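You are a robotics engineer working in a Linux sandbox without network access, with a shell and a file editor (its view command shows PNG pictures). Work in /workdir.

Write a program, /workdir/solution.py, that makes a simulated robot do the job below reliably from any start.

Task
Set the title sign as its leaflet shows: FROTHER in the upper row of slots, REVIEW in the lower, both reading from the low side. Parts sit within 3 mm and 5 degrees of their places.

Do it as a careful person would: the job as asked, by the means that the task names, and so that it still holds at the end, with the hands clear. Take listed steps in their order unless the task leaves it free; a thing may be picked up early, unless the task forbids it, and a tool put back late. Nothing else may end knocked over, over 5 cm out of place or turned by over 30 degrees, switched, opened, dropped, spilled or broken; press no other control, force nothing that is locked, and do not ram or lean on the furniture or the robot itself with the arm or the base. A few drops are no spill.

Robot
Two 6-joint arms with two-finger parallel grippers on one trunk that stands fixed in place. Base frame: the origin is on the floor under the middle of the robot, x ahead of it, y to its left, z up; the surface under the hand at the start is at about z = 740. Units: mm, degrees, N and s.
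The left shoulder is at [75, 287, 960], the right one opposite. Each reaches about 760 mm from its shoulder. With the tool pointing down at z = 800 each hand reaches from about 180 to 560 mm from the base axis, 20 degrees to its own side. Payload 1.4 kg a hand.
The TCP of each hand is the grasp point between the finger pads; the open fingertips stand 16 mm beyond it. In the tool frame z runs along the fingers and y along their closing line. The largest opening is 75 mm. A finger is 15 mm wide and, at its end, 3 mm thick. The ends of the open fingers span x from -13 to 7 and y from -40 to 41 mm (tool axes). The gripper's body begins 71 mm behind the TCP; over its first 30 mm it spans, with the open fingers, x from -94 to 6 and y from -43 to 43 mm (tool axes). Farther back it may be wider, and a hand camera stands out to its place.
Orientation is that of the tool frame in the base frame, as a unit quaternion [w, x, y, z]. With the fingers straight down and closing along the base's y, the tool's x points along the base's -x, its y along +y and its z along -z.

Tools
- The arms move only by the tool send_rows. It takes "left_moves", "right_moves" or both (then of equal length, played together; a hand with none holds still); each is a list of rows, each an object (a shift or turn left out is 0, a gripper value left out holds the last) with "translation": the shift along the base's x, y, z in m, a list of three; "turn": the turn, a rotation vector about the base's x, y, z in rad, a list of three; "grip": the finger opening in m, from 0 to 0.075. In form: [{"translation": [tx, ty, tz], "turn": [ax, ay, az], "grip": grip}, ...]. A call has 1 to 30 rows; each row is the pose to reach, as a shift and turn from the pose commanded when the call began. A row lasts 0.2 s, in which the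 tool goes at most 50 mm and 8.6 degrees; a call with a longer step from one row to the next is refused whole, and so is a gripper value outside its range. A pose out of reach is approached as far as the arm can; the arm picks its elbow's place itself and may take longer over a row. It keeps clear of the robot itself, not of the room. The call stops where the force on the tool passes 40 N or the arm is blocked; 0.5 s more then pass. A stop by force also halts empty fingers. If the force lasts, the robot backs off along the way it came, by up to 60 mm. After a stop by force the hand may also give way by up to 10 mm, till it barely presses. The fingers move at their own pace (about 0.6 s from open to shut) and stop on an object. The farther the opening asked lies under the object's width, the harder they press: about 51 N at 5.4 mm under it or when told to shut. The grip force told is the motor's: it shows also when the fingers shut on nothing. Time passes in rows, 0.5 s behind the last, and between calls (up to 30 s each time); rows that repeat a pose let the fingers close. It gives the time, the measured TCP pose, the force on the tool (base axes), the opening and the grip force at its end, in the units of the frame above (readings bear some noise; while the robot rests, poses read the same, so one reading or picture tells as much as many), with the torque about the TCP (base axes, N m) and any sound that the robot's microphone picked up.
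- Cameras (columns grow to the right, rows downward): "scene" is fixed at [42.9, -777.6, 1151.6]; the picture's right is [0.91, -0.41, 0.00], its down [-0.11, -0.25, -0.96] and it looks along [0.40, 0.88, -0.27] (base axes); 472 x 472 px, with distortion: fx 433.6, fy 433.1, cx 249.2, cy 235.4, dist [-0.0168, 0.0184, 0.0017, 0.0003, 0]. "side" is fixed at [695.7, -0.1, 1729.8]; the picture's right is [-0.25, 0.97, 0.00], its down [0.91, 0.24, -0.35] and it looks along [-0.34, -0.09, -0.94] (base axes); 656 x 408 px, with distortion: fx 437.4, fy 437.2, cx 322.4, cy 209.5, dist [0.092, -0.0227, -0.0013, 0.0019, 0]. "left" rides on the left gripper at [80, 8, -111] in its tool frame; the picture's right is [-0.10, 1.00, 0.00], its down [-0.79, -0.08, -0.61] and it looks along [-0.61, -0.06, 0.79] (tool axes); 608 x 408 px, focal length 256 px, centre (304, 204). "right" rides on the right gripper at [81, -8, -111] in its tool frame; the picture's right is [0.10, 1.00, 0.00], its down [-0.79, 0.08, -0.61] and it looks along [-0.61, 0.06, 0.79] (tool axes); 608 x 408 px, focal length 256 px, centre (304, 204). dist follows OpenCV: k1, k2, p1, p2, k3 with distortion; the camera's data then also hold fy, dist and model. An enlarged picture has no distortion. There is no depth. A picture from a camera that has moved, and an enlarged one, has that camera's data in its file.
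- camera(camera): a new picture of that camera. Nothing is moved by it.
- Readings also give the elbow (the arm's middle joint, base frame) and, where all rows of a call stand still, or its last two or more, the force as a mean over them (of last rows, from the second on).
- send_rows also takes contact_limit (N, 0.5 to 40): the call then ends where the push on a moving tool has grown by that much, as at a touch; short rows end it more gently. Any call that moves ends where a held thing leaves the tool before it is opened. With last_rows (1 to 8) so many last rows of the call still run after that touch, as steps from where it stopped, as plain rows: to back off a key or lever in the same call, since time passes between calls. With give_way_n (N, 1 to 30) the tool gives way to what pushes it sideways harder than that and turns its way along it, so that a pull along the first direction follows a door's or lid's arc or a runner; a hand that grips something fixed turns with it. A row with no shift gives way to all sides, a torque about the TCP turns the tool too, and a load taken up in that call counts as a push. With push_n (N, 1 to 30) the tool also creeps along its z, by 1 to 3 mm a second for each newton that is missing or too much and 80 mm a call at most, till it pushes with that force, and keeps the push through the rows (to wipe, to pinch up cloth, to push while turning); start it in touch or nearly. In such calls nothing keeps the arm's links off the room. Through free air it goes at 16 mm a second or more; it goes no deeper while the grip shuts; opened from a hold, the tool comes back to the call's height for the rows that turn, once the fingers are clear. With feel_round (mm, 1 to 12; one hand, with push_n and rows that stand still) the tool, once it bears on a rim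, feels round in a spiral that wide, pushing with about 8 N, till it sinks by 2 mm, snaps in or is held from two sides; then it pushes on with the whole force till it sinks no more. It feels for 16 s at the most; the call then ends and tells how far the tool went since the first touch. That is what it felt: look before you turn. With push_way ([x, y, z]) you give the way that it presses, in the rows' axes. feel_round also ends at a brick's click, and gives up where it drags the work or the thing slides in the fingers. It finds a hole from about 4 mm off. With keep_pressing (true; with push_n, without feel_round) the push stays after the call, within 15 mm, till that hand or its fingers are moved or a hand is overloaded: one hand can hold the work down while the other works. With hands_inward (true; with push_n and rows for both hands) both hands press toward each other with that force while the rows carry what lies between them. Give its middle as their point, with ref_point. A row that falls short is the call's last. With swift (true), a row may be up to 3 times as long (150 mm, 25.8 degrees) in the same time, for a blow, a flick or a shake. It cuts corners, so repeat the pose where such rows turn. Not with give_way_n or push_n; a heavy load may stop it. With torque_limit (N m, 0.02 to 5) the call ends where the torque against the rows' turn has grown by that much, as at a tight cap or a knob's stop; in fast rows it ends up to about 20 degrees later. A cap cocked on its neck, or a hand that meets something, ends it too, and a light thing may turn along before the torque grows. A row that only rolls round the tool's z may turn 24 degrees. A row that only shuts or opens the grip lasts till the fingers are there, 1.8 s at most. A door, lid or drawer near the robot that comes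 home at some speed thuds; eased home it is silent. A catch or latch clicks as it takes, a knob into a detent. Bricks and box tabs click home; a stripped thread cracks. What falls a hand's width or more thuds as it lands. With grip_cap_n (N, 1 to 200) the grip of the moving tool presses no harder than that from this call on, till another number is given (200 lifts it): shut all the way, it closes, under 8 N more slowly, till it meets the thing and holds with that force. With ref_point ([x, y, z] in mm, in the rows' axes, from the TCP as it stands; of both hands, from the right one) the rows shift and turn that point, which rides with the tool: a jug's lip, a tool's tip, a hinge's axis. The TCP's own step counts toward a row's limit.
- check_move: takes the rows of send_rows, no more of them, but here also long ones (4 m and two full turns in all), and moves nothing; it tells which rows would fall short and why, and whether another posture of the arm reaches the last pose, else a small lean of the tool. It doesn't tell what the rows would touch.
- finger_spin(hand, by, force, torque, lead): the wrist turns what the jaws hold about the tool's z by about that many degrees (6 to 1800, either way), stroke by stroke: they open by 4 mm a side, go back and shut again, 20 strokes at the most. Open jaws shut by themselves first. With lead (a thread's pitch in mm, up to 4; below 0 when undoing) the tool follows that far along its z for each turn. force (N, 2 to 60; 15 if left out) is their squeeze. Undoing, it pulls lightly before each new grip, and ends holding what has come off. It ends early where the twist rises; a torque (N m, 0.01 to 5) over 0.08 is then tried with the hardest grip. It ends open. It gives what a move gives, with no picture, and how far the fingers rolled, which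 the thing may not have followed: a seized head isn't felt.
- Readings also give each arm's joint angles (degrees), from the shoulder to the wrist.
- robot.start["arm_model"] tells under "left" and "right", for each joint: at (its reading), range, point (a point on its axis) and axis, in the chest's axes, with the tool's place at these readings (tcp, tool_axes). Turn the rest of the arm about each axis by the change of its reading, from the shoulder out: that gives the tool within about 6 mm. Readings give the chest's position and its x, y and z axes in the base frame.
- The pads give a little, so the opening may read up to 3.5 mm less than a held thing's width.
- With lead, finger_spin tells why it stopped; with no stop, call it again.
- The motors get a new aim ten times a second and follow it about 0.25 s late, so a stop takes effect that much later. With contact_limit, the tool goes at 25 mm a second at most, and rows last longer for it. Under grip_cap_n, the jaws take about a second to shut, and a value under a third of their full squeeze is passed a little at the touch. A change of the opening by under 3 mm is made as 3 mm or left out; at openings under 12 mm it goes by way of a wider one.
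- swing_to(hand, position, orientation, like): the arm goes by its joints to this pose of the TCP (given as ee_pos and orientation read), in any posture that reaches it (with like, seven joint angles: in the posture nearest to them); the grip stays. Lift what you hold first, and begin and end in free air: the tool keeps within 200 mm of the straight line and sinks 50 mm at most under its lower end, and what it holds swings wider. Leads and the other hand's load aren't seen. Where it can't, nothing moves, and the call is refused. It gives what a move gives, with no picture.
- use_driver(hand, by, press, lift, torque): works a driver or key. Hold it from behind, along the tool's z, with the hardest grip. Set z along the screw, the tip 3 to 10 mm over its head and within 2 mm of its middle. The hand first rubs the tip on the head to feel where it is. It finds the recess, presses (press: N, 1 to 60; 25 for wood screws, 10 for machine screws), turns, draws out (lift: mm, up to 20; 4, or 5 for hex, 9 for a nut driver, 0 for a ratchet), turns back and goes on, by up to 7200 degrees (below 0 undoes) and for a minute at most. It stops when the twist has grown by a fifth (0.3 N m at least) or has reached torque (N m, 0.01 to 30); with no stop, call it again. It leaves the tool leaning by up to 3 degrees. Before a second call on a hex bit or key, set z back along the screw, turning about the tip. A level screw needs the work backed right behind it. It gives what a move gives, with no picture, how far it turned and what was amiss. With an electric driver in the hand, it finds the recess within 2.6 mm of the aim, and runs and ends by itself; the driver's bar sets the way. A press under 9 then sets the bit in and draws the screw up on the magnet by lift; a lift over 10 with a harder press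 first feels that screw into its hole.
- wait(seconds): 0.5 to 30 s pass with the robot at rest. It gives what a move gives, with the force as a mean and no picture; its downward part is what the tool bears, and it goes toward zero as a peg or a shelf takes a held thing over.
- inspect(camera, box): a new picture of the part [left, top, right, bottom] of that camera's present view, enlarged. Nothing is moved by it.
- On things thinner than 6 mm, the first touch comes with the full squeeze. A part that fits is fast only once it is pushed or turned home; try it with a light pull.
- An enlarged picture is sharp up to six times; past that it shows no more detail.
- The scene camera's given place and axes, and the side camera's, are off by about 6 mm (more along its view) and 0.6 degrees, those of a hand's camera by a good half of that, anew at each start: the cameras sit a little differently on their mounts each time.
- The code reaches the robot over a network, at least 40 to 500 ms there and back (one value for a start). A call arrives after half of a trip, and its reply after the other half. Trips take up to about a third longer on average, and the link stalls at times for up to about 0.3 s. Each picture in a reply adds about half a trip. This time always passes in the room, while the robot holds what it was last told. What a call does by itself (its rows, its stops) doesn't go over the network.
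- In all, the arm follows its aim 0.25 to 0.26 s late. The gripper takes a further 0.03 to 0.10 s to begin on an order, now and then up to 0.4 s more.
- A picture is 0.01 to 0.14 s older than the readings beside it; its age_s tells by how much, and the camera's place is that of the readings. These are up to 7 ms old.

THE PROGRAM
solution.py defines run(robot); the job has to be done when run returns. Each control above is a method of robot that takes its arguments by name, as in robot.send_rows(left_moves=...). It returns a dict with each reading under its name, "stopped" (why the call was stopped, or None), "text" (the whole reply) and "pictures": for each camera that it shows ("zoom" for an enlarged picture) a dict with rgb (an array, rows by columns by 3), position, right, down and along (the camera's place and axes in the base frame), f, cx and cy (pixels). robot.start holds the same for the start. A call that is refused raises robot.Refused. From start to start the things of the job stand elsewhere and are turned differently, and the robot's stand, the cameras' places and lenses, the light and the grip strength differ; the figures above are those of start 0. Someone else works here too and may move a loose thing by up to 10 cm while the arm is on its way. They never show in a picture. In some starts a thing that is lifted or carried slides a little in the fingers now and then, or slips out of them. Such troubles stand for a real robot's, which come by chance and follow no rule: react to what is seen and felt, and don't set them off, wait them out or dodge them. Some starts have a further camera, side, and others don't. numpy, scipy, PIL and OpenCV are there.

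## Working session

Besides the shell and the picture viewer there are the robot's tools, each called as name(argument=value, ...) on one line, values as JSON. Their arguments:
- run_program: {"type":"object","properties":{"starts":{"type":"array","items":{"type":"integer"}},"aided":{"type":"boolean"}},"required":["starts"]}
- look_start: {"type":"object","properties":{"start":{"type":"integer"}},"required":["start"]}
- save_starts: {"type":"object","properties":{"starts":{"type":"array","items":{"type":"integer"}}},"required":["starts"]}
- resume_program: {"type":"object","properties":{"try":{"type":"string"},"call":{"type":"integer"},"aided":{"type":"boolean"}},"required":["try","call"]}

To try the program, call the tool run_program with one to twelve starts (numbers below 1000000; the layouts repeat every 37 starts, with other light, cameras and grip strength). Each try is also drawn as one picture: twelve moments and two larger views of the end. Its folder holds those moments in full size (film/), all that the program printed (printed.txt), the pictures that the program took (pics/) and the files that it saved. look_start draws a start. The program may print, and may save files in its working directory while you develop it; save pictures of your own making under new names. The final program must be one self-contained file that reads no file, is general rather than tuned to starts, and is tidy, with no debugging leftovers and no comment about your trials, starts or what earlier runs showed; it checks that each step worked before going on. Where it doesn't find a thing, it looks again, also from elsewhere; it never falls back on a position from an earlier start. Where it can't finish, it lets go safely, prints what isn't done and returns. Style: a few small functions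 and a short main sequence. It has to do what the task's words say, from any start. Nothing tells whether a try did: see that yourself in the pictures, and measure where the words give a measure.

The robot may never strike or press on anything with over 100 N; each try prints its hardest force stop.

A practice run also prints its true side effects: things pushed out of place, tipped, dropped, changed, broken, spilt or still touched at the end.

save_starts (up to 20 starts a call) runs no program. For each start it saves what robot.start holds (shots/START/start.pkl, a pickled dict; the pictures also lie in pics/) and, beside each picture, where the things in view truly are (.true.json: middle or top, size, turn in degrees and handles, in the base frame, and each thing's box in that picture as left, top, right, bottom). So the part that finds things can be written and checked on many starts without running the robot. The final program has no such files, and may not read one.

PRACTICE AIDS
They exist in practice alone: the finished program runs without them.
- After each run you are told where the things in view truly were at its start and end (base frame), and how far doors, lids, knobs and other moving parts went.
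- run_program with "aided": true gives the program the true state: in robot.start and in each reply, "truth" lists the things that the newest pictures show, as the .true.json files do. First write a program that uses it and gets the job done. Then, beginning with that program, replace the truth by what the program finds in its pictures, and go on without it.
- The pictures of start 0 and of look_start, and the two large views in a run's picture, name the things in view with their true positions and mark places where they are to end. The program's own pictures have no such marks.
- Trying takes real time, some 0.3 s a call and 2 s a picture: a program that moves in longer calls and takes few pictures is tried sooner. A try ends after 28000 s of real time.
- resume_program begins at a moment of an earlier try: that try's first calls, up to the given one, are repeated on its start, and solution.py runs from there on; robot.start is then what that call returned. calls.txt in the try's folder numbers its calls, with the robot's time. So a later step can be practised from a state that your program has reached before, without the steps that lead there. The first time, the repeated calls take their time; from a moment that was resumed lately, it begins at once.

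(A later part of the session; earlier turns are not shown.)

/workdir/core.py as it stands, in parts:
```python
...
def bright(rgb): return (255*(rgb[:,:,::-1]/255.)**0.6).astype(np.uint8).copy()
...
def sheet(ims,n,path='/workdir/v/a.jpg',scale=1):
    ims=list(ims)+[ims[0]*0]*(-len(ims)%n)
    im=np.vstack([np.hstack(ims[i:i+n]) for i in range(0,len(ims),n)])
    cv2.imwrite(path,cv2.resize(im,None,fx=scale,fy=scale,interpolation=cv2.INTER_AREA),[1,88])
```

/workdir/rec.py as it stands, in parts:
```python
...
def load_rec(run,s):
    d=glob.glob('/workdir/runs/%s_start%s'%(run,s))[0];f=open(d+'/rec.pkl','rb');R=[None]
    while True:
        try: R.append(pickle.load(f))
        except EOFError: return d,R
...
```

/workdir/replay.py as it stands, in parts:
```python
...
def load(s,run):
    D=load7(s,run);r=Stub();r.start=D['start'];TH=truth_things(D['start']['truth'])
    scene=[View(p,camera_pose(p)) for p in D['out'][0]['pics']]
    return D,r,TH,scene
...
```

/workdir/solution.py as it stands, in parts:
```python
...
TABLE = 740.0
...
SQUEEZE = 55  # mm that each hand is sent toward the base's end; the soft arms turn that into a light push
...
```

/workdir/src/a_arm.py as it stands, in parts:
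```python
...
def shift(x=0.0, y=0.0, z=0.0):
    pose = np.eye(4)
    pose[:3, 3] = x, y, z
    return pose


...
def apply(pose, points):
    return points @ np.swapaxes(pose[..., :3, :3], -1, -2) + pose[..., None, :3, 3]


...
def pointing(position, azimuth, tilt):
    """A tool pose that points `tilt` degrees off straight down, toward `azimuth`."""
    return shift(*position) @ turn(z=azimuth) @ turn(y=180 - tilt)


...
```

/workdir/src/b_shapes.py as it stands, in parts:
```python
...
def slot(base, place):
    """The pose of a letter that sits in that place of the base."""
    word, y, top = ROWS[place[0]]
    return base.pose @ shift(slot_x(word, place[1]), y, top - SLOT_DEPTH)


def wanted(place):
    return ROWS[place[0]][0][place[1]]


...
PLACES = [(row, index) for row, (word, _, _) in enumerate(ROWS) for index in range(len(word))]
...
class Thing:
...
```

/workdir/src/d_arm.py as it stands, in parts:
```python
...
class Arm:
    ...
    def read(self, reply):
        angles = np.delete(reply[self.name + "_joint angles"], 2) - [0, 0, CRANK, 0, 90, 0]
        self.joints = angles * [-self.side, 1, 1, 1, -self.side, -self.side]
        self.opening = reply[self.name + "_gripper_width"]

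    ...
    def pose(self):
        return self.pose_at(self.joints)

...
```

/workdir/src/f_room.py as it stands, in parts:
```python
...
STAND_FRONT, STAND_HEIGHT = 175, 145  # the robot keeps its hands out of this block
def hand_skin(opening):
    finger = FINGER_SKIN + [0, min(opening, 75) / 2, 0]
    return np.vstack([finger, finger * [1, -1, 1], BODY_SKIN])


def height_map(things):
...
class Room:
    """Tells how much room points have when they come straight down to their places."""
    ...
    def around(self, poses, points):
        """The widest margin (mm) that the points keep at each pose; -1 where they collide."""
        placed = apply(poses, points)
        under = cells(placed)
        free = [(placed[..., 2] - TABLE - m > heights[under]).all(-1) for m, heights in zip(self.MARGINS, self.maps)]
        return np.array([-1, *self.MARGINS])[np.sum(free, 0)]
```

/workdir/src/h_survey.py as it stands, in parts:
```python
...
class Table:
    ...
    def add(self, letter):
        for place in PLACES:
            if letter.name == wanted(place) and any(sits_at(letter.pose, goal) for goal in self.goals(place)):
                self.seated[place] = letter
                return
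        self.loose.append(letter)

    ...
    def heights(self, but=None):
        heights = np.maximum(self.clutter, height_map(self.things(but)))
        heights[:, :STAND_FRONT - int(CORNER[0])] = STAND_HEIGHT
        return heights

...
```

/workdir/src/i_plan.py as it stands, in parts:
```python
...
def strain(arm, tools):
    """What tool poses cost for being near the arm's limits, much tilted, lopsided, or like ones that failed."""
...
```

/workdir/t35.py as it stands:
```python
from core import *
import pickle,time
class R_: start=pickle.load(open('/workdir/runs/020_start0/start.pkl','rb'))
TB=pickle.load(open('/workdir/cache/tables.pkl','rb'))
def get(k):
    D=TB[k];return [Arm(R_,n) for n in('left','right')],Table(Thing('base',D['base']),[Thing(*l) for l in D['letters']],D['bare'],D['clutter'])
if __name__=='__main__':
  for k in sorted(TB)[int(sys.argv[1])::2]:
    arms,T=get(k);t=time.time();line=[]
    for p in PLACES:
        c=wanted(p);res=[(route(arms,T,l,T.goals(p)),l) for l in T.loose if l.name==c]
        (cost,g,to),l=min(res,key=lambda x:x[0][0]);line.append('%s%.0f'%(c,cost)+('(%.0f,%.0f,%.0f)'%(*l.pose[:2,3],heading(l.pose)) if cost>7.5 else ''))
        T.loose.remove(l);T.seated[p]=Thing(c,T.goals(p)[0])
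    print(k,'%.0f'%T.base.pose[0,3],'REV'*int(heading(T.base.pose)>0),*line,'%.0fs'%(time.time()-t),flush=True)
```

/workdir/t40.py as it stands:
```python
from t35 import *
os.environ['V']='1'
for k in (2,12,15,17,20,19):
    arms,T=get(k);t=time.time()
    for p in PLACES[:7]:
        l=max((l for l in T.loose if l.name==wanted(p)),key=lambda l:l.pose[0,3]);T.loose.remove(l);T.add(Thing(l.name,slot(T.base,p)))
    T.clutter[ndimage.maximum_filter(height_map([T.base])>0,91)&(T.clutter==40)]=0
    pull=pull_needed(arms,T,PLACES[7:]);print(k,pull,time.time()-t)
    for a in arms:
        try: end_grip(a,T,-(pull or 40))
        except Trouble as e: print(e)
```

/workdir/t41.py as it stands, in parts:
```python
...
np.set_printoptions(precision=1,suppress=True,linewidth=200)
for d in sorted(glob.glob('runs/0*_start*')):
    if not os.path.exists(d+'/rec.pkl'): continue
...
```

```bash
cd /workdir; OMP_NUM_THREADS=1 python t40.py 2>&1 | tail -30; cat rec.py sh.py fall.py
```

```text
2 90 7.27425479888916
end grip left 0.3 7 [565.85  38.19 768.95] [ 14.4  -81.64 -55.92]
end grip right 0.4 7 [ 576.57 -323.01  769.63] [ 20.67  77.14 -60.18]
12 90 4.7404773235321045
the left hand can't get at the end of the base
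end grip right 0.3 7 [ 523.46 -157.94  768.95] [ 14.4   81.64 -55.92]
15 210 4.979149103164673
the left hand can't get at the end of the base
end grip right 1.3 4 [661.68 -95.07 776.28] [ 54.17  54.17 -64.28]
17 100 7.679352283477783
end grip left 0.3 7 [576.77  43.65 768.95] [ 14.4  -81.64 -55.92]
end grip right 0.4 7 [ 581.5  -318.17  768.95] [ 21.46  80.08 -55.92]
20 60 4.178236484527588
end grip left 0.8 4 [552.98 192.48 777.51] [  0.   -69.47 -71.93]
end grip right 0.3 7 [ 486.54 -161.52  768.95] [ 14.4   81.64 -55.92]
19 0 1.0195589065551758
the left hand can't get at the end of the base
end grip right 0.9 7 [ 709.02 -256.39  768.95] [ 63.51  53.29 -55.92]
import pickle,glob,sys
def load_rec(run,s):
    d=glob.glob('/workdir/runs/%s_start%s'%(run,s))[0];f=open(d+'/rec.pkl','rb');R=[None]
    while True:
        try: R.append(pickle.load(f))
        except EOFError: return d,R
if __name__=='__main__':
    d,R=load_rec(*sys.argv[1:3])
    for n in sys.argv[3:]: print(n,R[int(n)][0],R[int(n)][2]['text'][:900])
import sys,cv2,glob,numpy as np
d=glob.glob('runs/%s_start%s'%(sys.argv[1],sys.argv[2]))[0];n=[int(a) for a in sys.argv[3:]]
ims=[cv2.resize(cv2.imread('%s/d%03d.jpg'%(d,i)),(608,408))[::-1,::-1].copy() for i in n]
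for i,im in zip(n,ims): cv2.putText(im,str(i),(5,25),0,.8,(255,0,0),2)
k=3 if len(ims)>4 else 2 if len(ims)>1 else 1;ims+=[ims[0]*0]*(-len(ims)%k)
cv2.imwrite('v/a.jpg',np.vstack([np.hstack(ims[i:i+k]) for i in range(0,len(ims),k)]),[1,88])
from core import *
from rec import load_rec
import pickle,time
def load_views(run,s,which=-1):
    d=glob.glob(f'/workdir/runs/{run}_start{s}')[0];f=sorted(glob.glob(d+'/views*.pkl'),key=lambda x:int(x.split('views')[-1][:-4]))[which]
    bp,V=pickle.load(open(f,'rb'));out=[]
    for v in V:
        w=View(dict(rgb=cv2.imdecode(v['png'],1),f=v['f'],cx=v['c'][0]+.5,cy=v['c'][1]+.5),v['pose']);w.hand,w.table=v['hand'],v['table'];out.append(w)
    n=int(f.split('views')[-1][:-4]);_,R=load_rec(run,s);T={}
    for r in R[max(n-50,1):n+1]:
        for t in r[2].get('truth',[]):
            if 'letter' in t['name'] or 'sign base' in t['name']: T[(t['name'],*np.round(np.array(t['centre'])/6))]=t
    T=list(T.values());tb=[t for t in T if 'base' in t['name']][0];W=bp@inv(standing(*tb['centre'][:2],tb['yaw']))
    L=[]
    for t in T:
        if 'letter' in t['name']:
            c=apply(W,np.array([t['centre']]))[0]
            if not any(l[0]==t['name'][0].upper() and norm(l[1]-c)<5 for l in L): L.append((t['name'][0].upper(),c,t.get('tilt',0),t['yaw']))
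    return out,Thing('base',bp),L
if __name__=='__main__':
    V,base,L=load_views(*sys.argv[1:3]);print(len(V))
    for l in L: print(l)
    idx=[int(a) for a in sys.argv[3:]]
    sheet([cv2.resize(bright(V[i].rgb),(608,408))[::-1,::-1] for i in idx]+[cv2.cvtColor(np.uint8(255*cv2.resize(colours(V[i])[...,0],(608,408))[::-1,::-1]),cv2.COLOR_GRAY2BGR) for i in idx],len(idx))
```

View /workdir/v/layouts.png

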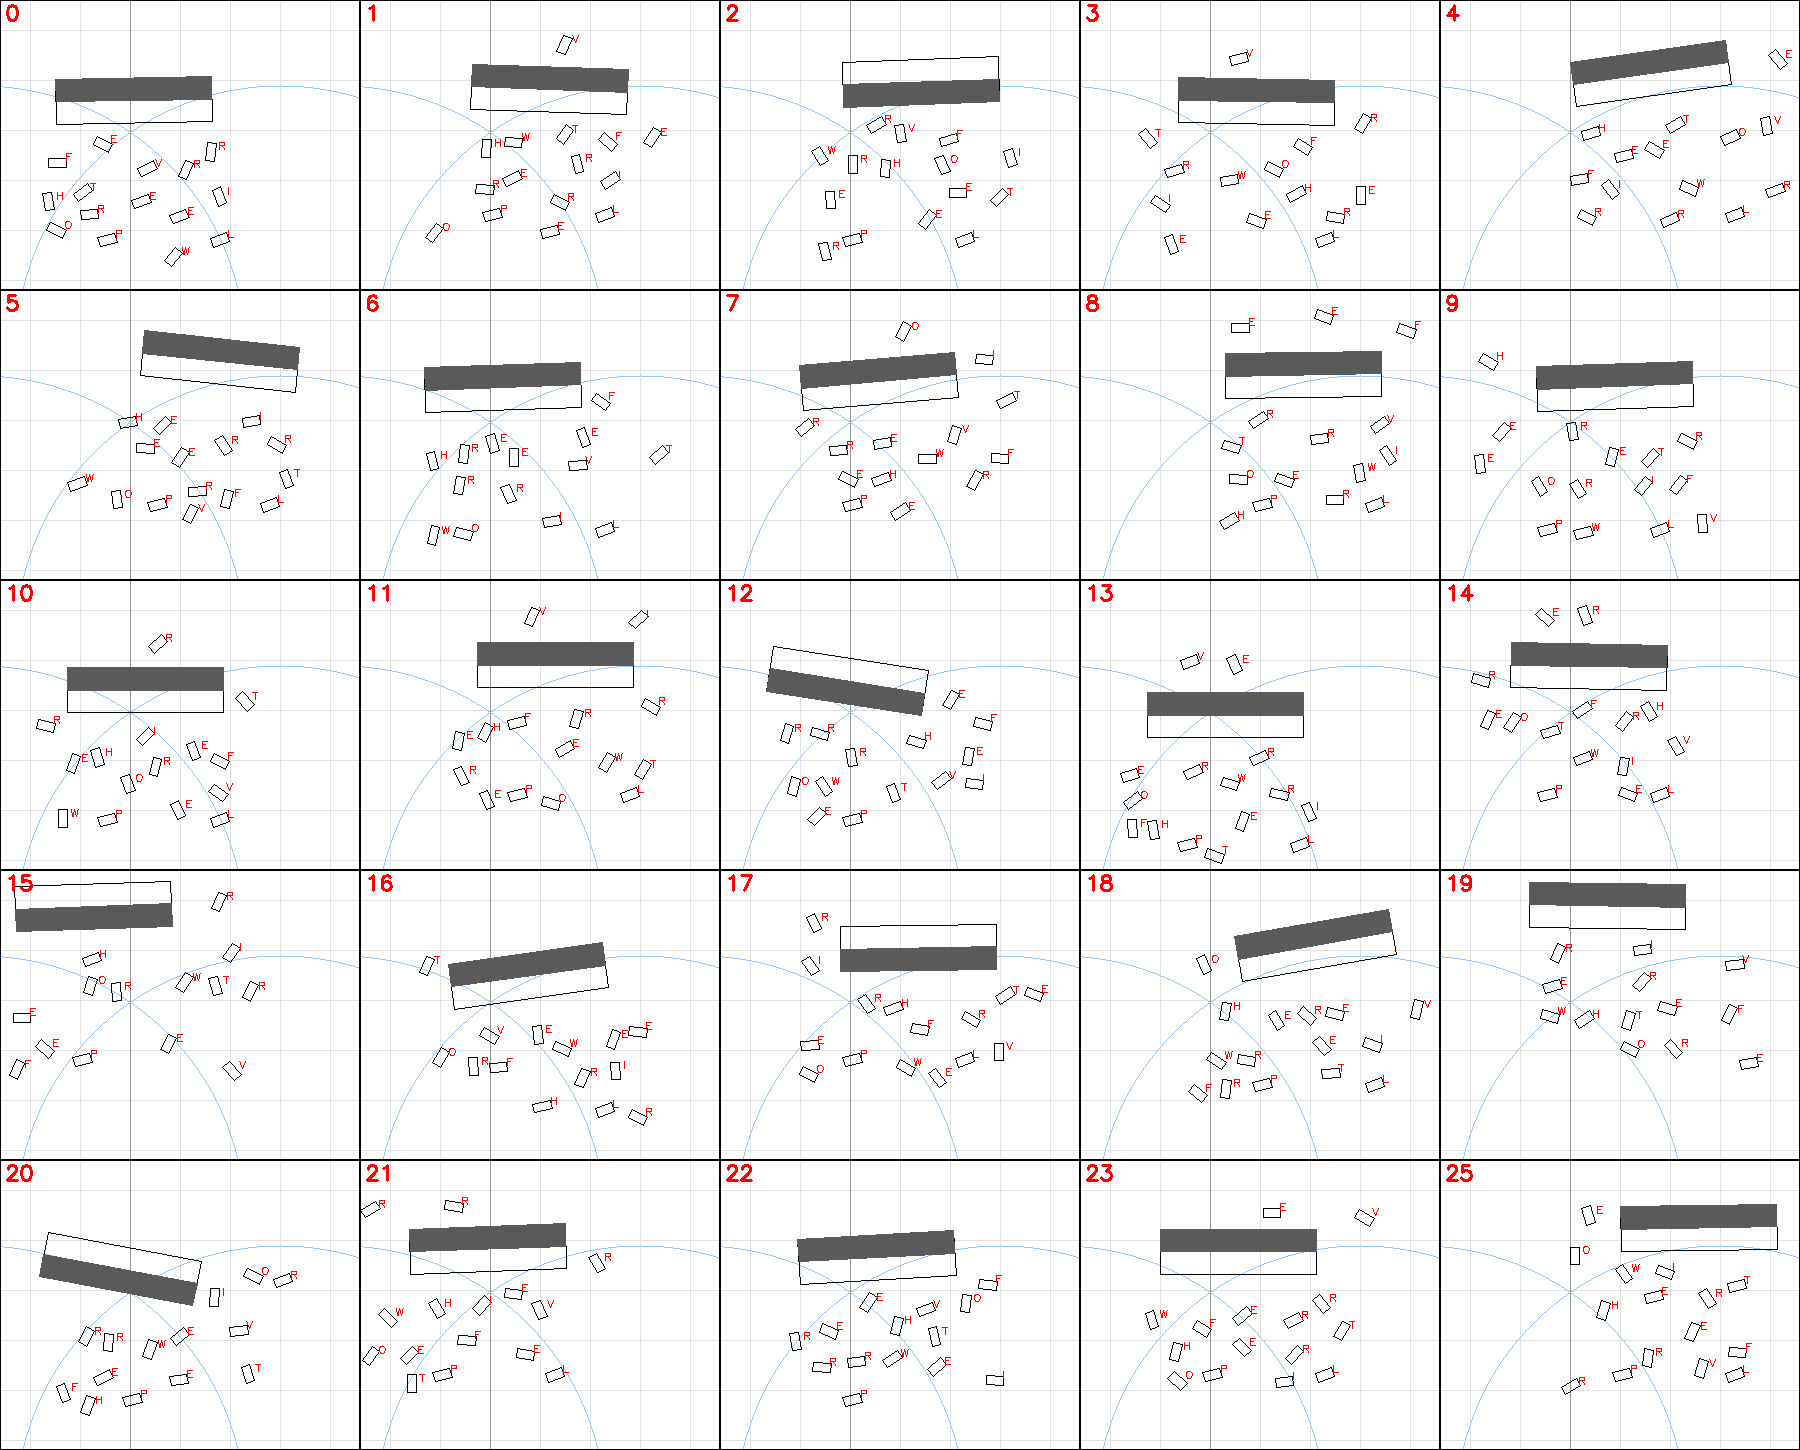

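```bash
cd /workdir; cat > t48.py <<'E'
from t35 import *
ims=[]
for k in (12,15,19):
    arms,T=get(k)
    for p in PLACES[:7]:
        l=max((l for l in T.loose if l.name==wanted(p)),key=lambda l:l.pose[0,3]);T.loose.remove(l);T.add(Thing(l.name,slot(T.base,p)))
    T.clutter[ndimage.maximum_filter(height_map([T.base])>0,91)&(T.clutter==40)]=0
    arm=arms[0];travel=-{12:90,15:210,19:40}[k];table=T
    base, parts = table.base.pose, np.linspace(0, travel, 6)
    end = np.sign(base[1, 0]) * arm.side
    inward, cleared = -end * base[:3, 0], table.cleared()
    tools = np.array([pointing(apply(base, np.array([[end * 168, 22, height]]))[0], -arm.side * azimuth, tilt) @ shift(z=-16)
                      for height in (20, 26, 32) for azimuth in range(20, 91, 5) for tilt in range(20, 60, 3)])
    room, rest = Room(cleared.heights()), Room(np.maximum(table.clutter, height_map(cleared.loose)))
    m0=room.around(tools, hand_skin(0));m1=np.min([rest.around(shift(x) @ tools, hand_skin(0)) for x in parts], axis=0)
    costs = np.max([strain(arm, shift(*inward * press + [x, 0, 0]) @ tools) for x in parts for press in (0, SQUEEZE)], axis=0)
    print(k,base[:2,3],(m0>=0).sum(),(m1>=0).sum(),np.isfinite(costs).sum(),((m0>=0)&np.isfinite(costs)).sum())
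    h=T.heights();im=cv2.applyColorMap(np.uint8(np.clip(h*1.7,0,255)),cv2.COLORMAP_JET);im[~T.bare&(h==0)]=128
    ims.append(np.ascontiguousarray(im.transpose(1,0,2)[::-1,::-1]))
sheet(ims,2,scale=.6)
E
OMP_NUM_THREADS=1 python t48.py
```

```text
12 [573.18  17.78] 86 0 629 86
15 [686.11  82.29] 0 0 229 0
19 [698.01 -79.76] 9 0 27 0
```

View /workdir/v/a.jpg

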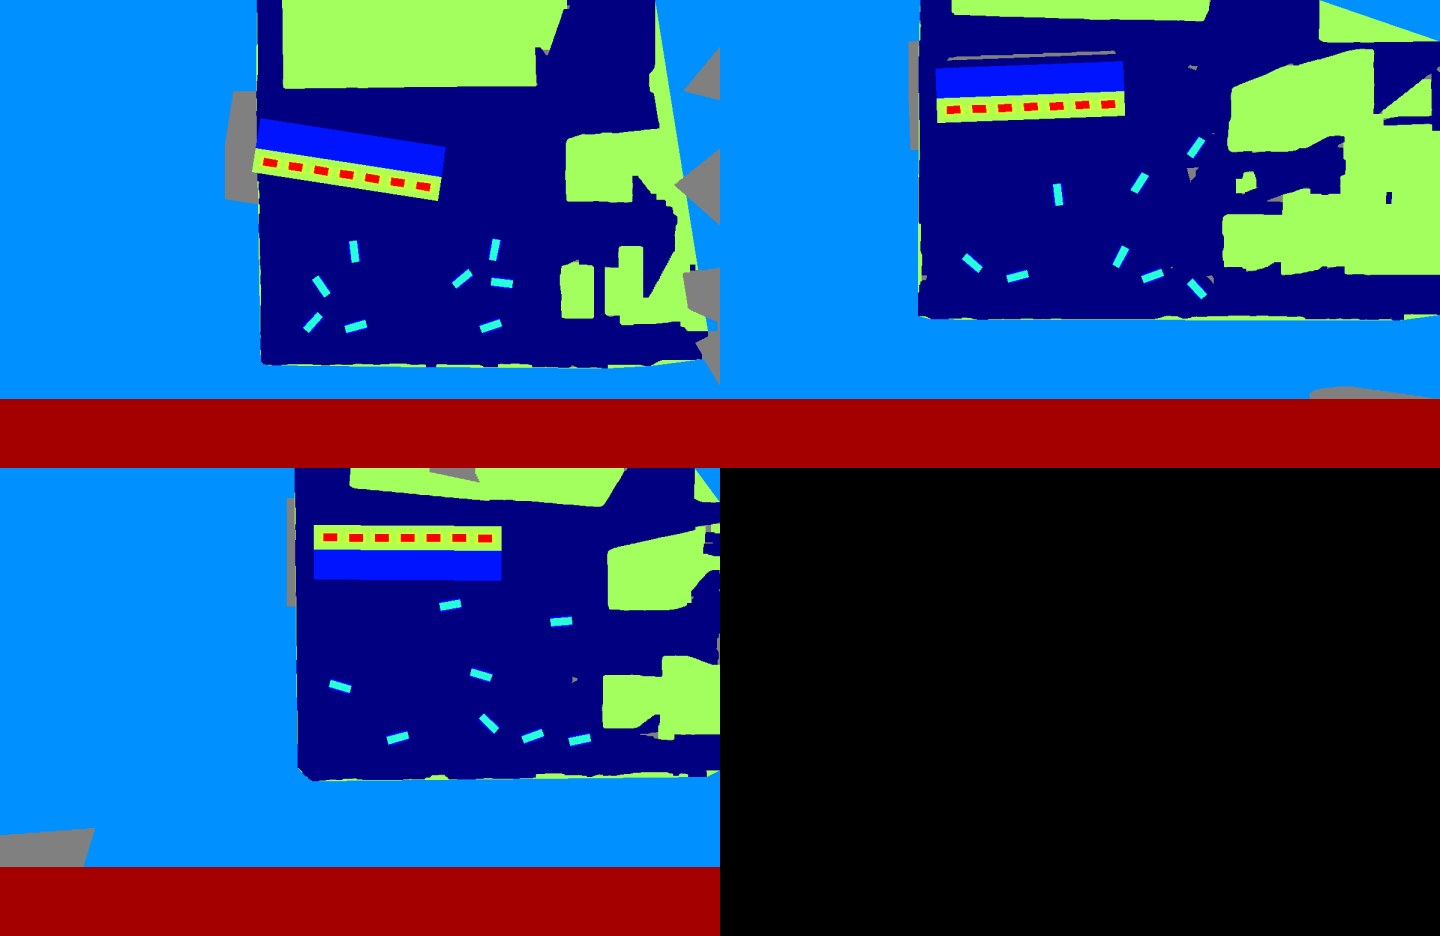

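```bash
cd /workdir; ls shots | tr '\n' ' '; ls shots/12/pics; python - <<'E'
from core import *
ims=[]
for k in (12,15,19):
    for c in ('scene','side','left'):
        f=glob.glob(f'shots/{k}/pics/*{c}.png')
        im=cv2.imread(f[0]) if f else np.zeros((10,10,3),np.uint8)
        ims.append(cv2.resize(bright(im[:,:,::-1]),(560,400)))
sheet(ims,3)
E
```

```text
0 1 10 11 12 13 14 15 16 17 18 19 2 20 21 22 23 24 25 3 4 5 6 7 8 9 000_left.json
000_left.png
000_left.true.json
000_right.json
000_right.png
000_right.true.json
000_scene.json
000_scene.png
000_scene.true.json
000_side.json
000_side.png
000_side.true.json
```

View /workdir/v/a.jpg

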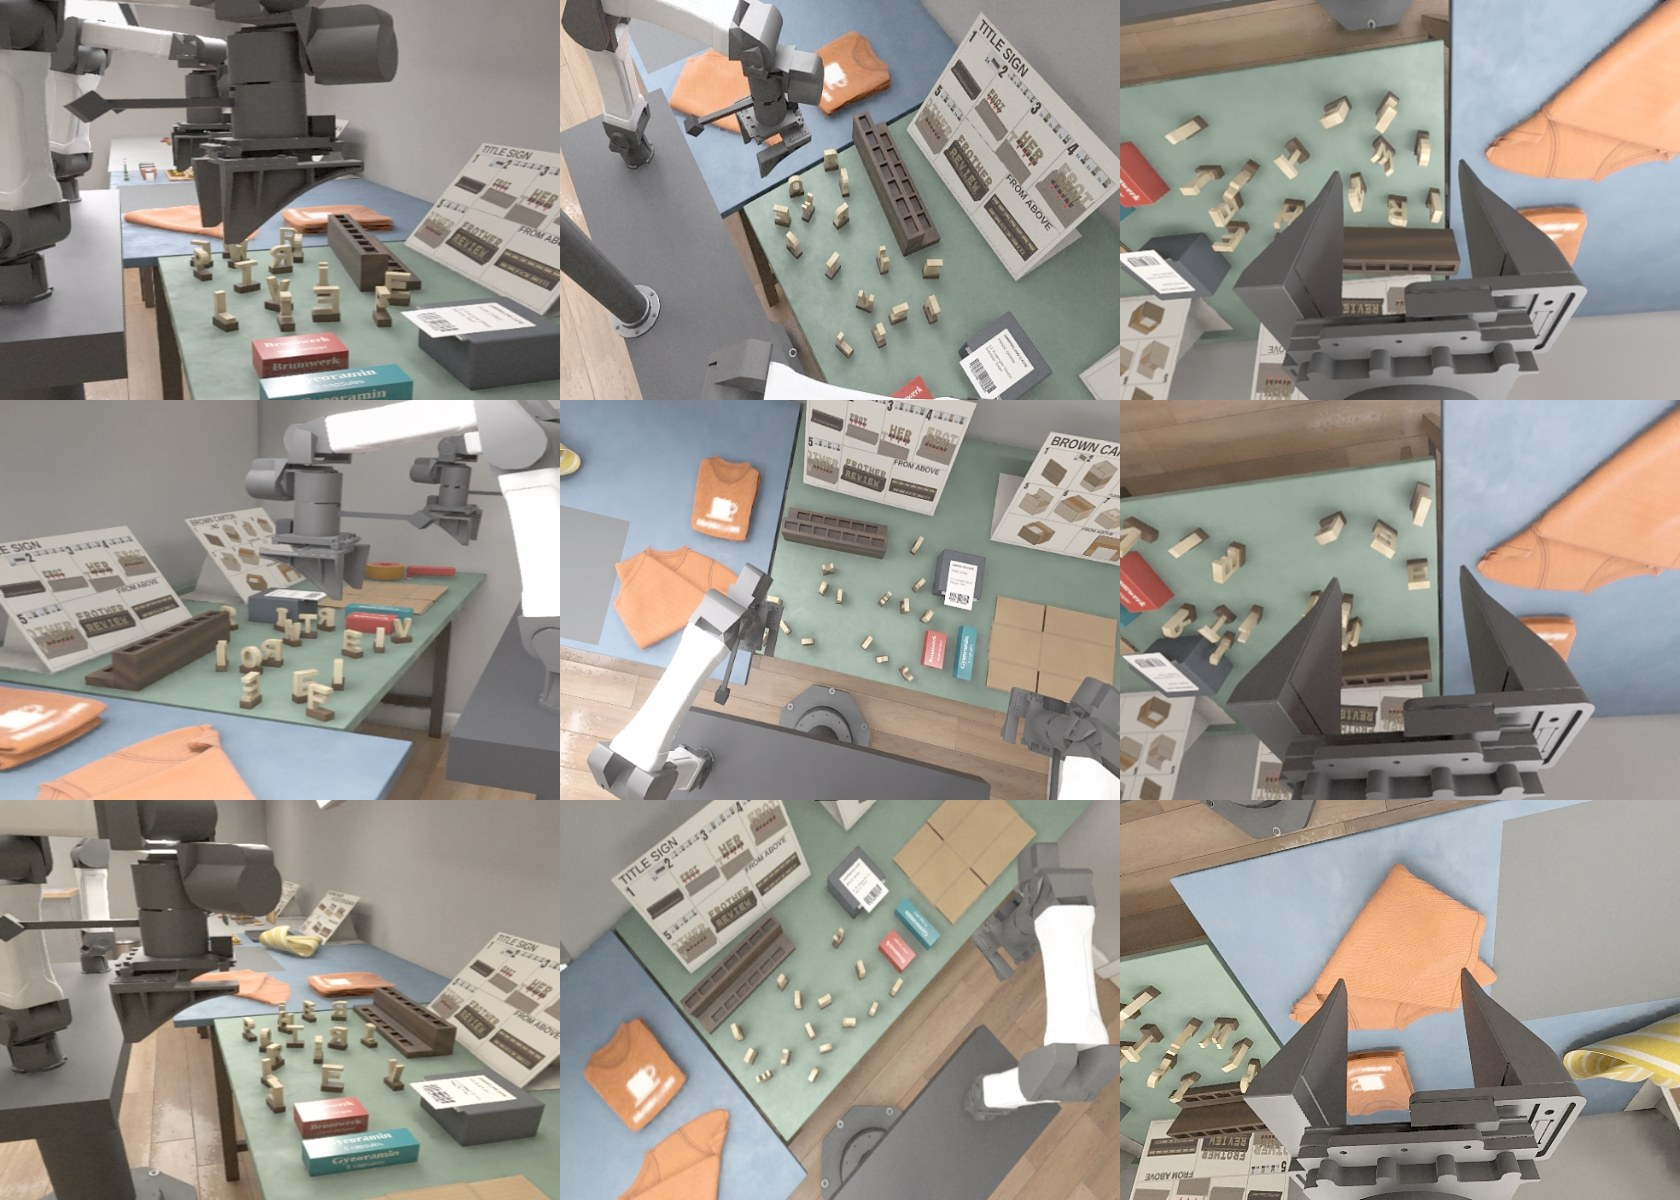

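```bash
cd /workdir; cat > t49.py <<'E'
from t35 import *
from rec import load_rec
import re
for d in sorted(glob.glob('runs/02[0-4]_start*')):
    run,s=d[5:8],d.split('start')[1]
    try: _,R=load_rec(run,s)
    except Exception: continue
    for n,r in enumerate(R[1:],1):
        t=r[2].get('text','')
        if "robot's body" in t or 'other arm' in t:
            hand='left' if 'left_moves' in r[1] else 'right'
            arms,_=get(0);a=arms[hand=='right'];a.read(r[2]);P=a.pose
            S=apply(P,hand_skin(a.opening));low=S[S[:,2]<TABLE+STAND_HEIGHT+40]
            print(run,s,n,hand,P[:3,3],P[:3,2],P[:3,0],a.joints,'minx low',low[low[:,0].argmin()],'minx',S[S[:,0].argmin()])
            print('   ',t[:500])
E
python t49.py; cat src/dev_chk.py
```

```text
020 16 116 right [289.24 -96.7  808.96] [ 0.45  0.1  -0.89] [-0.85 -0.25 -0.46] [ 46.     9.8  124.34   8.6   15.    27.1 ] minx low [ 132.35 -112.03  867.07] minx [ 132.35 -112.03  867.07]
    t: 262.8
left_ee_pos: [380.4, 361.5, 1088.3]
left_orientation: [0.34, -0.082, 0.936, 0.031]
left_wrist_force: [0.5, -0.2, 0.2]
left_torque: [0.02, -0.01, -0.01]
left_gripper_width: 27.4
left_grip_force: 0.1
left_joint angles: [-11.0, -11.5, 0.0, 96.2, 55.4, 89.4, -0.9]
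left_elbow: [28.1, 294.1, 1218.9]
right_ee_pos: [289.1, -96.6, 809.1]
right_orientation: [0.238, -0.134, 0.962, 0.018]
right_wrist_force: [1.3, -0.2, 1.0]
right_torque: [-0.02, 0.04, 0.0]
right_gripper_width: 46.1
right_grip_force
020 16 117 right [288.96 -96.99 808.86] [ 0.45  0.1  -0.89] [-0.85 -0.25 -0.46] [ 46.     9.8  124.34   8.7   15.    27.1 ] minx low [ 132.13 -112.25  867.17] minx [ 132.13 -112.25  867.17]
    t: 263.7
left_ee_pos: [380.4, 361.5, 1088.3]
left_orientation: [0.34, -0.082, 0.936, 0.031]
left_wrist_force: [-0.5, 0.2, -0.4]
left_torque: [0.03, -0.02, -0.03]
left_gripper_width: 27.4
left_grip_force: 0.1
left_joint angles: [-11.0, -11.5, 0.0, 96.2, 55.4, 89.4, -0.9]
left_elbow: [28.1, 294.1, 1218.9]
right_ee_pos: [289.3, -96.8, 809.1]
right_orientation: [0.238, -0.133, 0.962, 0.018]
right_wrist_force: [0.2, 0.0, 1.2]
right_torque: [-0.01, 0.03, -0.04]
right_gripper_width: 46.1
right_grip_for
020 16 118 right [289.4  -97.72 808.19] [ 0.45  0.09 -0.89] [-0.85 -0.25 -0.46] [ 45.9    9.9  124.44   8.5   15.1   27.1 ] minx low [ 132.47 -112.53  866.34] minx [ 132.47 -112.53  866.34]
    t: 265.0
left_ee_pos: [380.4, 361.5, 1088.3]
left_orientation: [0.34, -0.082, 0.936, 0.031]
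left_wrist_force: [-0.2, 0.8, -0.4]
left_torque: [0.0, 0.0, -0.02]
left_gripper_width: 27.4
left_grip_force: 0.0
left_joint angles: [-11.0, -11.5, 0.0, 96.2, 55.4, 89.4, -0.9]
left_elbow: [28.1, 294.1, 1218.9]
right_ee_pos: [289.7, -97.5, 808.2]
right_orientation: [0.239, -0.132, 0.962, 0.017]
right_wrist_force: [0.2, 0.5, 1.3]
right_torque: [0.01, 0.04, -0.02]
right_gripper_width: 46.1
right_grip_force: 
020 16 119 right [287.77 -98.99 807.64] [ 0.45  0.09 -0.89] [-0.85 -0.25 -0.46] [ 45.9    9.9  124.44   9.    15.    27.1 ] minx low [ 131.27 -113.6   867.  ] minx [ 131.27 -113.6   867.  ]
    t: 266.3
left_ee_pos: [380.4, 361.5, 1088.3]
left_orientation: [0.34, -0.082, 0.936, 0.031]
left_wrist_force: [1.0, 0.7, 0.0]
left_torque: [0.0, 0.0, -0.02]
left_gripper_width: 27.4
left_grip_force: 0.0
left_joint angles: [-11.0, -11.5, 0.0, 96.2, 55.4, 89.4, -0.9]
left_elbow: [28.1, 294.1, 1218.9]
right_ee_pos: [287.7, -98.9, 807.4]
right_orientation: [0.234, -0.133, 0.963, 0.014]
right_wrist_force: [-0.4, 0.1, 0.2]
right_torque: [0.01, -0.03, -0.01]
right_gripper_width: 46.1
right_grip_force: 
020 6 154 right [250.38  80.71 858.05] [ 0.72 -0.11 -0.69] [-0.65  0.24 -0.72] [75.5  32.8  81.54 45.7  46.   89.6 ] minx low [ 83.18  96.72 862.18] minx [  82.32   68.78 1018.91]
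    t: 300.6
left_ee_pos: [378.9, 358.0, 1090.3]
left_orientation: [0.339, -0.084, 0.937, 0.03]
left_wrist_force: [0.2, -0.2, -0.5]
left_torque: [0.01, -0.03, 0.03]
left_gripper_width: 0.0
left_grip_force: 39.5
left_joint angles: [-10.4, -11.7, 0.0, 95.9, 56.0, 89.8, -0.1]
left_elbow: [27.0, 293.9, 1219.0]
right_ee_pos: [250.6, 80.8, 858.1]
right_orientation: [0.394, 0.134, 0.909, -0.002]
right_wrist_force: [-0.4, -0.1, 1.4]
right_torque: [0.04, 0.01, -0.03]
right_gripper_width: 45.6
right_grip_forc
020 6 213 right [254.02  79.39 830.07] [ 0.58 -0.05 -0.82] [-0.78  0.26 -0.57] [70.6  33.   84.84 38.5  34.1  83.4 ] minx low [ 90.22  90.06 865.9 ] minx [ 90.22  90.06 865.9 ]
    t: 395.4
left_ee_pos: [381.0, 360.1, 1089.4]
left_orientation: [0.338, -0.083, 0.937, 0.029]
left_wrist_force: [0.8, -0.8, 0.8]
left_torque: [-0.04, 0.0, 0.0]
left_gripper_width: 0.0
left_grip_force: 38.9
left_joint angles: [-10.7, -11.2, 0.0, 95.7, 55.8, 89.6, -0.4]
left_elbow: [29.2, 293.9, 1219.0]
right_ee_pos: [254.4, 79.6, 830.3]
right_orientation: [0.304, 0.132, 0.943, 0.015]
right_wrist_force: [0.7, 0.3, 0.4]
right_torque: [0.03, 0.03, 0.03]
right_gripper_width: 45.6
right_grip_force: 0.0
020 6 214 right [254.02  79.39 830.07] [ 0.58 -0.05 -0.82] [-0.78  0.26 -0.57] [70.6  33.   84.84 38.5  34.1  83.4 ] minx low [ 90.22  90.06 865.9 ] minx [ 90.22  90.06 865.9 ]
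    t: 396.2
left_ee_pos: [381.0, 360.1, 1089.4]
left_orientation: [0.338, -0.083, 0.937, 0.029]
left_wrist_force: [1.6, 0.4, 0.4]
left_torque: [0.01, 0.01, 0.05]
left_gripper_width: 0.0
left_grip_force: 39.0
left_joint angles: [-10.7, -11.2, 0.0, 95.7, 55.8, 89.6, -0.4]
left_elbow: [29.2, 293.9, 1219.0]
right_ee_pos: [254.4, 79.6, 830.2]
right_orientation: [0.304, 0.132, 0.943, 0.015]
right_wrist_force: [-0.1, 0.3, -0.1]
right_torque: [0.0, 0.0, 0.02]
right_gripper_width: 45.6
right_grip_force: 0.0
020 6 215 right [253.13  79.1  828.28] [ 0.58 -0.05 -0.82] [-0.78  0.25 -0.57] [70.7  33.2  84.94 38.4  34.1  83.4 ] minx low [ 89.36  89.6  864.26] minx [ 89.36  89.6  864.26]
    t: 397.6
left_ee_pos: [381.0, 360.1, 1089.4]
left_orientation: [0.338, -0.083, 0.937, 0.029]
left_wrist_force: [0.0, 0.5, 1.1]
left_torque: [-0.02, 0.0, 0.03]
left_gripper_width: 0.0
left_grip_force: 38.8
left_joint angles: [-10.7, -11.2, 0.0, 95.7, 55.8, 89.6, -0.4]
left_elbow: [29.2, 293.9, 1219.0]
right_ee_pos: [253.6, 79.3, 828.5]
right_orientation: [0.303, 0.131, 0.944, 0.014]
right_wrist_force: [0.3, -0.4, 4.7]
right_torque: [0.13, 0.46, 0.16]
right_gripper_width: 45.6
right_grip_force: 0.
020 6 216 right [254.07  78.2  828.74] [ 0.57 -0.05 -0.82] [-0.78  0.26 -0.57] [70.5  33.   85.14 38.3  34.   83.4 ] minx low [ 90.37  89.14 864.93] minx [ 90.37  89.14 864.93]
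    t: 398.9
left_ee_pos: [381.0, 360.1, 1089.4]
left_orientation: [0.338, -0.083, 0.937, 0.029]
left_wrist_force: [1.1, 0.9, 0.2]
left_torque: [-0.03, -0.01, 0.0]
left_gripper_width: 0.0
left_grip_force: 38.9
left_joint angles: [-10.7, -11.2, 0.0, 95.7, 55.8, 89.6, -0.4]
left_elbow: [29.2, 293.9, 1219.0]
right_ee_pos: [254.3, 78.1, 828.6]
right_orientation: [0.302, 0.133, 0.944, 0.014]
right_wrist_force: [0.9, 2.9, 2.2]
right_torque: [-0.03, 0.31, -0.02]
right_gripper_width: 45.6
right_grip_force: 
020 6 276 right [252.21  79.64 829.66] [ 0.57 -0.06 -0.82] [-0.78  0.26 -0.57] [70.8  33.3  84.34 39.3  34.   83.8 ] minx low [ 88.6   90.82 866.21] minx [ 88.6   90.82 866.21]
    t: 495.2
left_ee_pos: [380.5, 357.9, 1089.7]
left_orientation: [0.338, -0.084, 0.937, 0.03]
left_wrist_force: [0.4, 0.1, 0.8]
left_torque: [0.01, -0.02, 0.01]
left_gripper_width: 0.0
left_grip_force: 39.1
left_joint angles: [-10.2, -11.3, 0.0, 95.7, 56.0, 90.0, 0.0]
left_elbow: [29.0, 293.9, 1218.9]
right_ee_pos: [252.2, 79.9, 829.8]
right_orientation: [0.301, 0.131, 0.944, 0.011]
right_wrist_force: [0.4, 0.6, 1.3]
right_torque: [0.0, 0.0, 0.02]
right_gripper_width: 45.6
right_grip_force: 0.1
ri
020 6 277 right [252.08  79.26 829.6 ] [ 0.57 -0.06 -0.82] [-0.78  0.25 -0.57] [70.8  33.3  84.34 39.4  34.   83.8 ] minx low [ 88.49  90.49 866.23] minx [ 88.49  90.49 866.23]
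    t: 496.1
left_ee_pos: [380.5, 357.9, 1089.7]
left_orientation: [0.338, -0.084, 0.937, 0.03]
left_wrist_force: [-0.3, 0.4, 1.2]
left_torque: [0.0, -0.02, 0.05]
left_gripper_width: 0.0
left_grip_force: 39.4
left_joint angles: [-10.2, -11.4, 0.0, 95.7, 56.0, 90.0, 0.0]
left_elbow: [29.0, 293.9, 1218.9]
right_ee_pos: [252.1, 79.9, 829.7]
right_orientation: [0.301, 0.131, 0.944, 0.011]
right_wrist_force: [0.6, 0.2, 0.3]
right_torque: [-0.02, 0.01, -0.01]
right_gripper_width: 45.6
right_grip_force: 0.
020 6 278 right [252.79  79.04 828.55] [ 0.57 -0.06 -0.82] [-0.78  0.26 -0.57] [70.7  33.3  84.64 38.9  34.   83.7 ] minx low [ 89.17  90.24 865.02] minx [ 89.17  90.24 865.02]
    t: 497.4
left_ee_pos: [380.5, 357.9, 1089.7]
left_orientation: [0.338, -0.084, 0.937, 0.03]
left_wrist_force: [1.3, -2.0, 0.8]
left_torque: [0.01, 0.03, 0.03]
left_gripper_width: 0.0
left_grip_force: 39.4
left_joint angles: [-10.2, -11.4, 0.0, 95.7, 56.0, 90.0, 0.0]
left_elbow: [29.0, 293.9, 1218.9]
right_ee_pos: [252.8, 79.4, 828.5]
right_orientation: [0.302, 0.132, 0.944, 0.013]
right_wrist_force: [0.3, 1.6, 2.6]
right_torque: [0.03, 0.21, 0.0]
right_gripper_width: 45.6
right_grip_force: 0.0
r
020 6 279 right [251.61  77.9  828.32] [ 0.57 -0.06 -0.82] [-0.78  0.25 -0.57] [70.8  33.3  84.64 39.3  34.   83.8 ] minx low [ 88.06  89.26 865.1 ] minx [ 88.06  89.26 865.1 ]
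    t: 498.7
left_ee_pos: [380.5, 357.9, 1089.7]
left_orientation: [0.338, -0.084, 0.937, 0.03]
left_wrist_force: [0.3, -0.5, -0.1]
left_torque: [-0.01, 0.02, 0.03]
left_gripper_width: 0.0
left_grip_force: 38.5
left_joint angles: [-10.2, -11.4, 0.0, 95.7, 56.0, 90.0, 0.0]
left_elbow: [29.0, 293.9, 1218.9]
right_ee_pos: [251.6, 78.2, 828.0]
right_orientation: [0.301, 0.131, 0.945, 0.008]
right_wrist_force: [1.0, 0.6, 2.5]
right_torque: [-0.02, 0.1, -0.03]
right_gripper_width: 45.6
right_grip_force: 0

def dev(robot):
    arms=[Arm(robot,h) for h in('left','right')];rng=np.random.default_rng(int(START));out=[]
    for a in arms: a.park()
    while len(out)<450:
        a=arms[len(out)%2]
        P=pointing([rng.uniform(220,340),rng.uniform(-340,340),rng.choice([760,802])],rng.uniform(-180,180),rng.uniform(-45,66))
        if a.slack(P)<1 or a.slack(shift(z=25)@P)<1 or apply(P,BODY_SKIN)[:,2].min()<745 or apply(P,BODY_SKIN)[:,0].min()>170: continue
        path=a.spaced(a.column(P,0),a.aim,80);path=path[::-1][::len(path)//20+1][::-1]
        start=forward(a.shoulder,a.aim)
        rows=[dict(translation=list((p-start)[:3,3]/1000),turn=list(untwist(p@inv(start))[3:])) for p in [forward(a.shoulder,q) for q in path]]
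        r=robot.check_move(**{a.name+'_moves':rows});out.append((a.name,P,len(rows),r['text']))
    LOG(r.keys());pickle.dump(out,open('chk.pkl','wb'))Traceback (most recent call last):
  File "/workdir/t49.py", line 12, in <module>
    arms,_=get(0);a=arms[hand=='right'];a.read(r[2]);P=a.pose
                                        ~~~~~~^^^^^^
  File "/workdir/src/d_arm.py", line 31, in read
    angles = np.delete(reply[self.name + "_joint angles"], 2) - [0, 0, CRANK, 0, 90, 0]
                       ~~~~~^^^^^^^^^^^^^^^^^^^^^^^^^^^^^
KeyError: 'left_joint angles'
```

```bash
cd /workdir; cat > t49.py <<'E'
from t35 import *
from rec import load_rec
_,R=load_rec('024','13')
arms,_=get(0);a=arms[1]
for n in (100,101):
    r=R[n];t=r[2]['text'];a.read(r[2]);P=a.pose
    S=apply(P,hand_skin(a.opening));low=S[S[:,2]<TABLE+STAND_HEIGHT+40]
    print(n,r[0],P[:3,3],P[:3,2],P[:3,0],a.joints,'minx low',low[low[:,0].argmin()])
    print('   ',[l[:300] for l in t.split('\n') if 'reach' in l])
out=[]
for f in glob.glob('runs/*/chk.pkl'): out+=pickle.load(open(f,'rb'))
print(len(out))
for front,h in ((175,145),(180,150),(185,150),(185,160),(190,160)):
    c=Counter()
    for name,P,n,t in out:
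        S=apply(P,hand_skin(45));hit=((S[:,0]<front)&(S[:,2]<TABLE+h)).any();c[hit,"body" in t]+=1
    print(front,h,dict(c))
E
python t49.py; grep -n "=====\|TROUBLE" runs/024_start13/log.txt | head
```

```text
16:56 ===== F 1 left 12 tilt 12.1  start 0.0 [272.2 164.2 739.8] -> [524.4 105.9 810. ]
29:69 ===== R 1 left 12 tilt 30.1  start 0.0 [ 338.8 -131.4  739.9] -> [524.1  63.  810. ]
41:83 ===== O 1 right 32.0 tilt 30.1  start 0.0 [328.3 162.6 739.8] -> [523.9  20.  810. ]
54:97 ===== T 1 right 32.0 tilt 27.1  start 0.0 [216.5  -0.3 739.9] -> [523.6 -23.  810. ]
56:101 TROUBLE a move ended early: out of reach
57:107 ===== H 1 right 32.0 tilt 21.1  start 0.0 [269.1 122.2 740. ] -> [523.4 -66.  810. ]
62:112 TROUBLE a move ended early: stopped in row 6 (right hand): the held thing left the tool; the commanded pose is now the measured one
63:118 ===== E 1 left 32.0 tilt 54.0  start 0.0 [285.5 -56.9 740. ] -> [ 523.2 -109.   810. ]
70:125 TROUBLE a move ended early: fake slip
71:131 ===== R 1 right 12 tilt 12.0  start 0.0 [384.6  41.  740. ] -> [ 522.9 -152.   810. ]Traceback (most recent call last):
  File "/workdir/t49.py", line 6, in <module>
    r=R[n];t=r[2]['text'];a.read(r[2]);P=a.pose
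                          ~~~~~~^^^^^^
  File "/workdir/src/d_arm.py", line 31, in read
    angles = np.delete(reply[self.name + "_joint angles"], 2) - [0, 0, CRANK, 0, 90, 0]
                       ~~~~~^^^^^^^^^^^^^^^^^^^^^^^^^^^^^
KeyError: 'right_joint angles'
```

```bash
cd /workdir; sed -i 's/for n in (100,101)/for n in (101,)/' t49.py; python t49.py
```

```text
101 send_rows [213.21   5.36 804.66] [-0.4  0.2 -0.9] [ 0.86 -0.26 -0.44] [  57.4    26.3   100.14   42.6   -26.2  -105.7 ] minx low [139.15 -32.48 904.74]
    ["right hand out of reach, approached as far as the arm can: row 14 (row 14: the arm would meet the robot's body; short by 13.0 mm and 2.0 degrees)"]
450
175 145 {(np.True_, False): 150, (np.False_, False): 83, (np.True_, True): 217}
180 150 {(np.True_, False): 180, (np.False_, False): 53, (np.True_, True): 217}
185 150 {(np.True_, False): 188, (np.True_, True): 217, (np.False_, False): 45}
185 160 {(np.True_, False): 197, (np.True_, True): 217, (np.False_, False): 36}
190 160 {(np.True_, False): 200, (np.True_, True): 217, (np.False_, False): 33}
```

```bash
cd /workdir; cat > t50.py <<'E'
from rec import *
import re,collections
C=collections.Counter()
for d in sorted(glob.glob('runs/0*_start*')):
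    run,s=d[5:8],d.split('start')[1]
    try: _,R=load_rec(run,s)
    except Exception: continue
    for r in R[1:]:
        if r[0]!='send_rows': continue
        for l in r[2].get('text','').split('\n'):
            if 'reach' in l or 'stopped' in l: C[re.sub(r'[\d.]+','N',l.replace('left hand','H').replace('right hand','H'))[:260]]+=1
for k,v in C.most_common(14): print(v,k)
E
python t50.py
```

```text
14 H out of reach, approached as far as the arm can: row N (row N: the arm would meet the robot's body; short by N mm and N degrees)
8 stopped in row N (H): the held thing left the tool; the commanded pose is now the measured one
```

```bash
cd /workdir; cat > t50.py <<'E'
from rec import *
import re,collections
for d in sorted(glob.glob('runs/0*_start*')):
    run,s=d[5:8],d.split('start')[1]
    try: _,R=load_rec(run,s)
    except Exception: continue
    for n,r in enumerate(R[1:],1):
        if r[0]!='send_rows': continue
        for l in r[2].get('text','').split('\n'):
            if 'reach' in l: print(run,s,n,len(list(r[1].values())[0]),l[50:75],l[-36:])
E
python t50.py
```

```text
020 16 116 20 arm can: row 14 (row 14:  y; short by 15.0 mm and 3.0 degrees)
020 16 117 9 arm can: row 1 (row 1: th dy; short by 3.0 mm and 0.0 degrees)
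020 16 118 9 arm can: row 3 (row 3: th y; short by 10.0 mm and 2.0 degrees)
020 16 119 9 arm can: row 3 (row 3: th dy; short by 7.0 mm and 1.0 degrees)
020 6 154 26 arm can: row 18 (row 18:  y; short by 13.0 mm and 0.0 degrees)
020 6 213 20 arm can: row 4 (row 4: th y; short by 14.0 mm and 2.0 degrees)
020 6 214 10 arm can: row 1 (row 1: th dy; short by 9.0 mm and 0.0 degrees)
020 6 215 9 arm can: row 3 (row 3: th y; short by 12.0 mm and 2.0 degrees)
020 6 216 9 arm can: row 3 (row 3: th y; short by 10.0 mm and 1.0 degrees)
020 6 276 20 arm can: row 4 (row 4: th y; short by 12.0 mm and 2.0 degrees)
020 6 277 10 arm can: row 1 (row 1: th y; short by 10.0 mm and 0.0 degrees)
020 6 278 9 arm can: row 3 (row 3: th y; short by 13.0 mm and 2.0 degrees)
020 6 279 9 arm can: row 3 (row 3: th y; short by 11.0 mm and 2.0 degrees)
024 13 101 20 arm can: row 14 (row 14:  y; short by 13.0 mm and 2.0 degrees)
```

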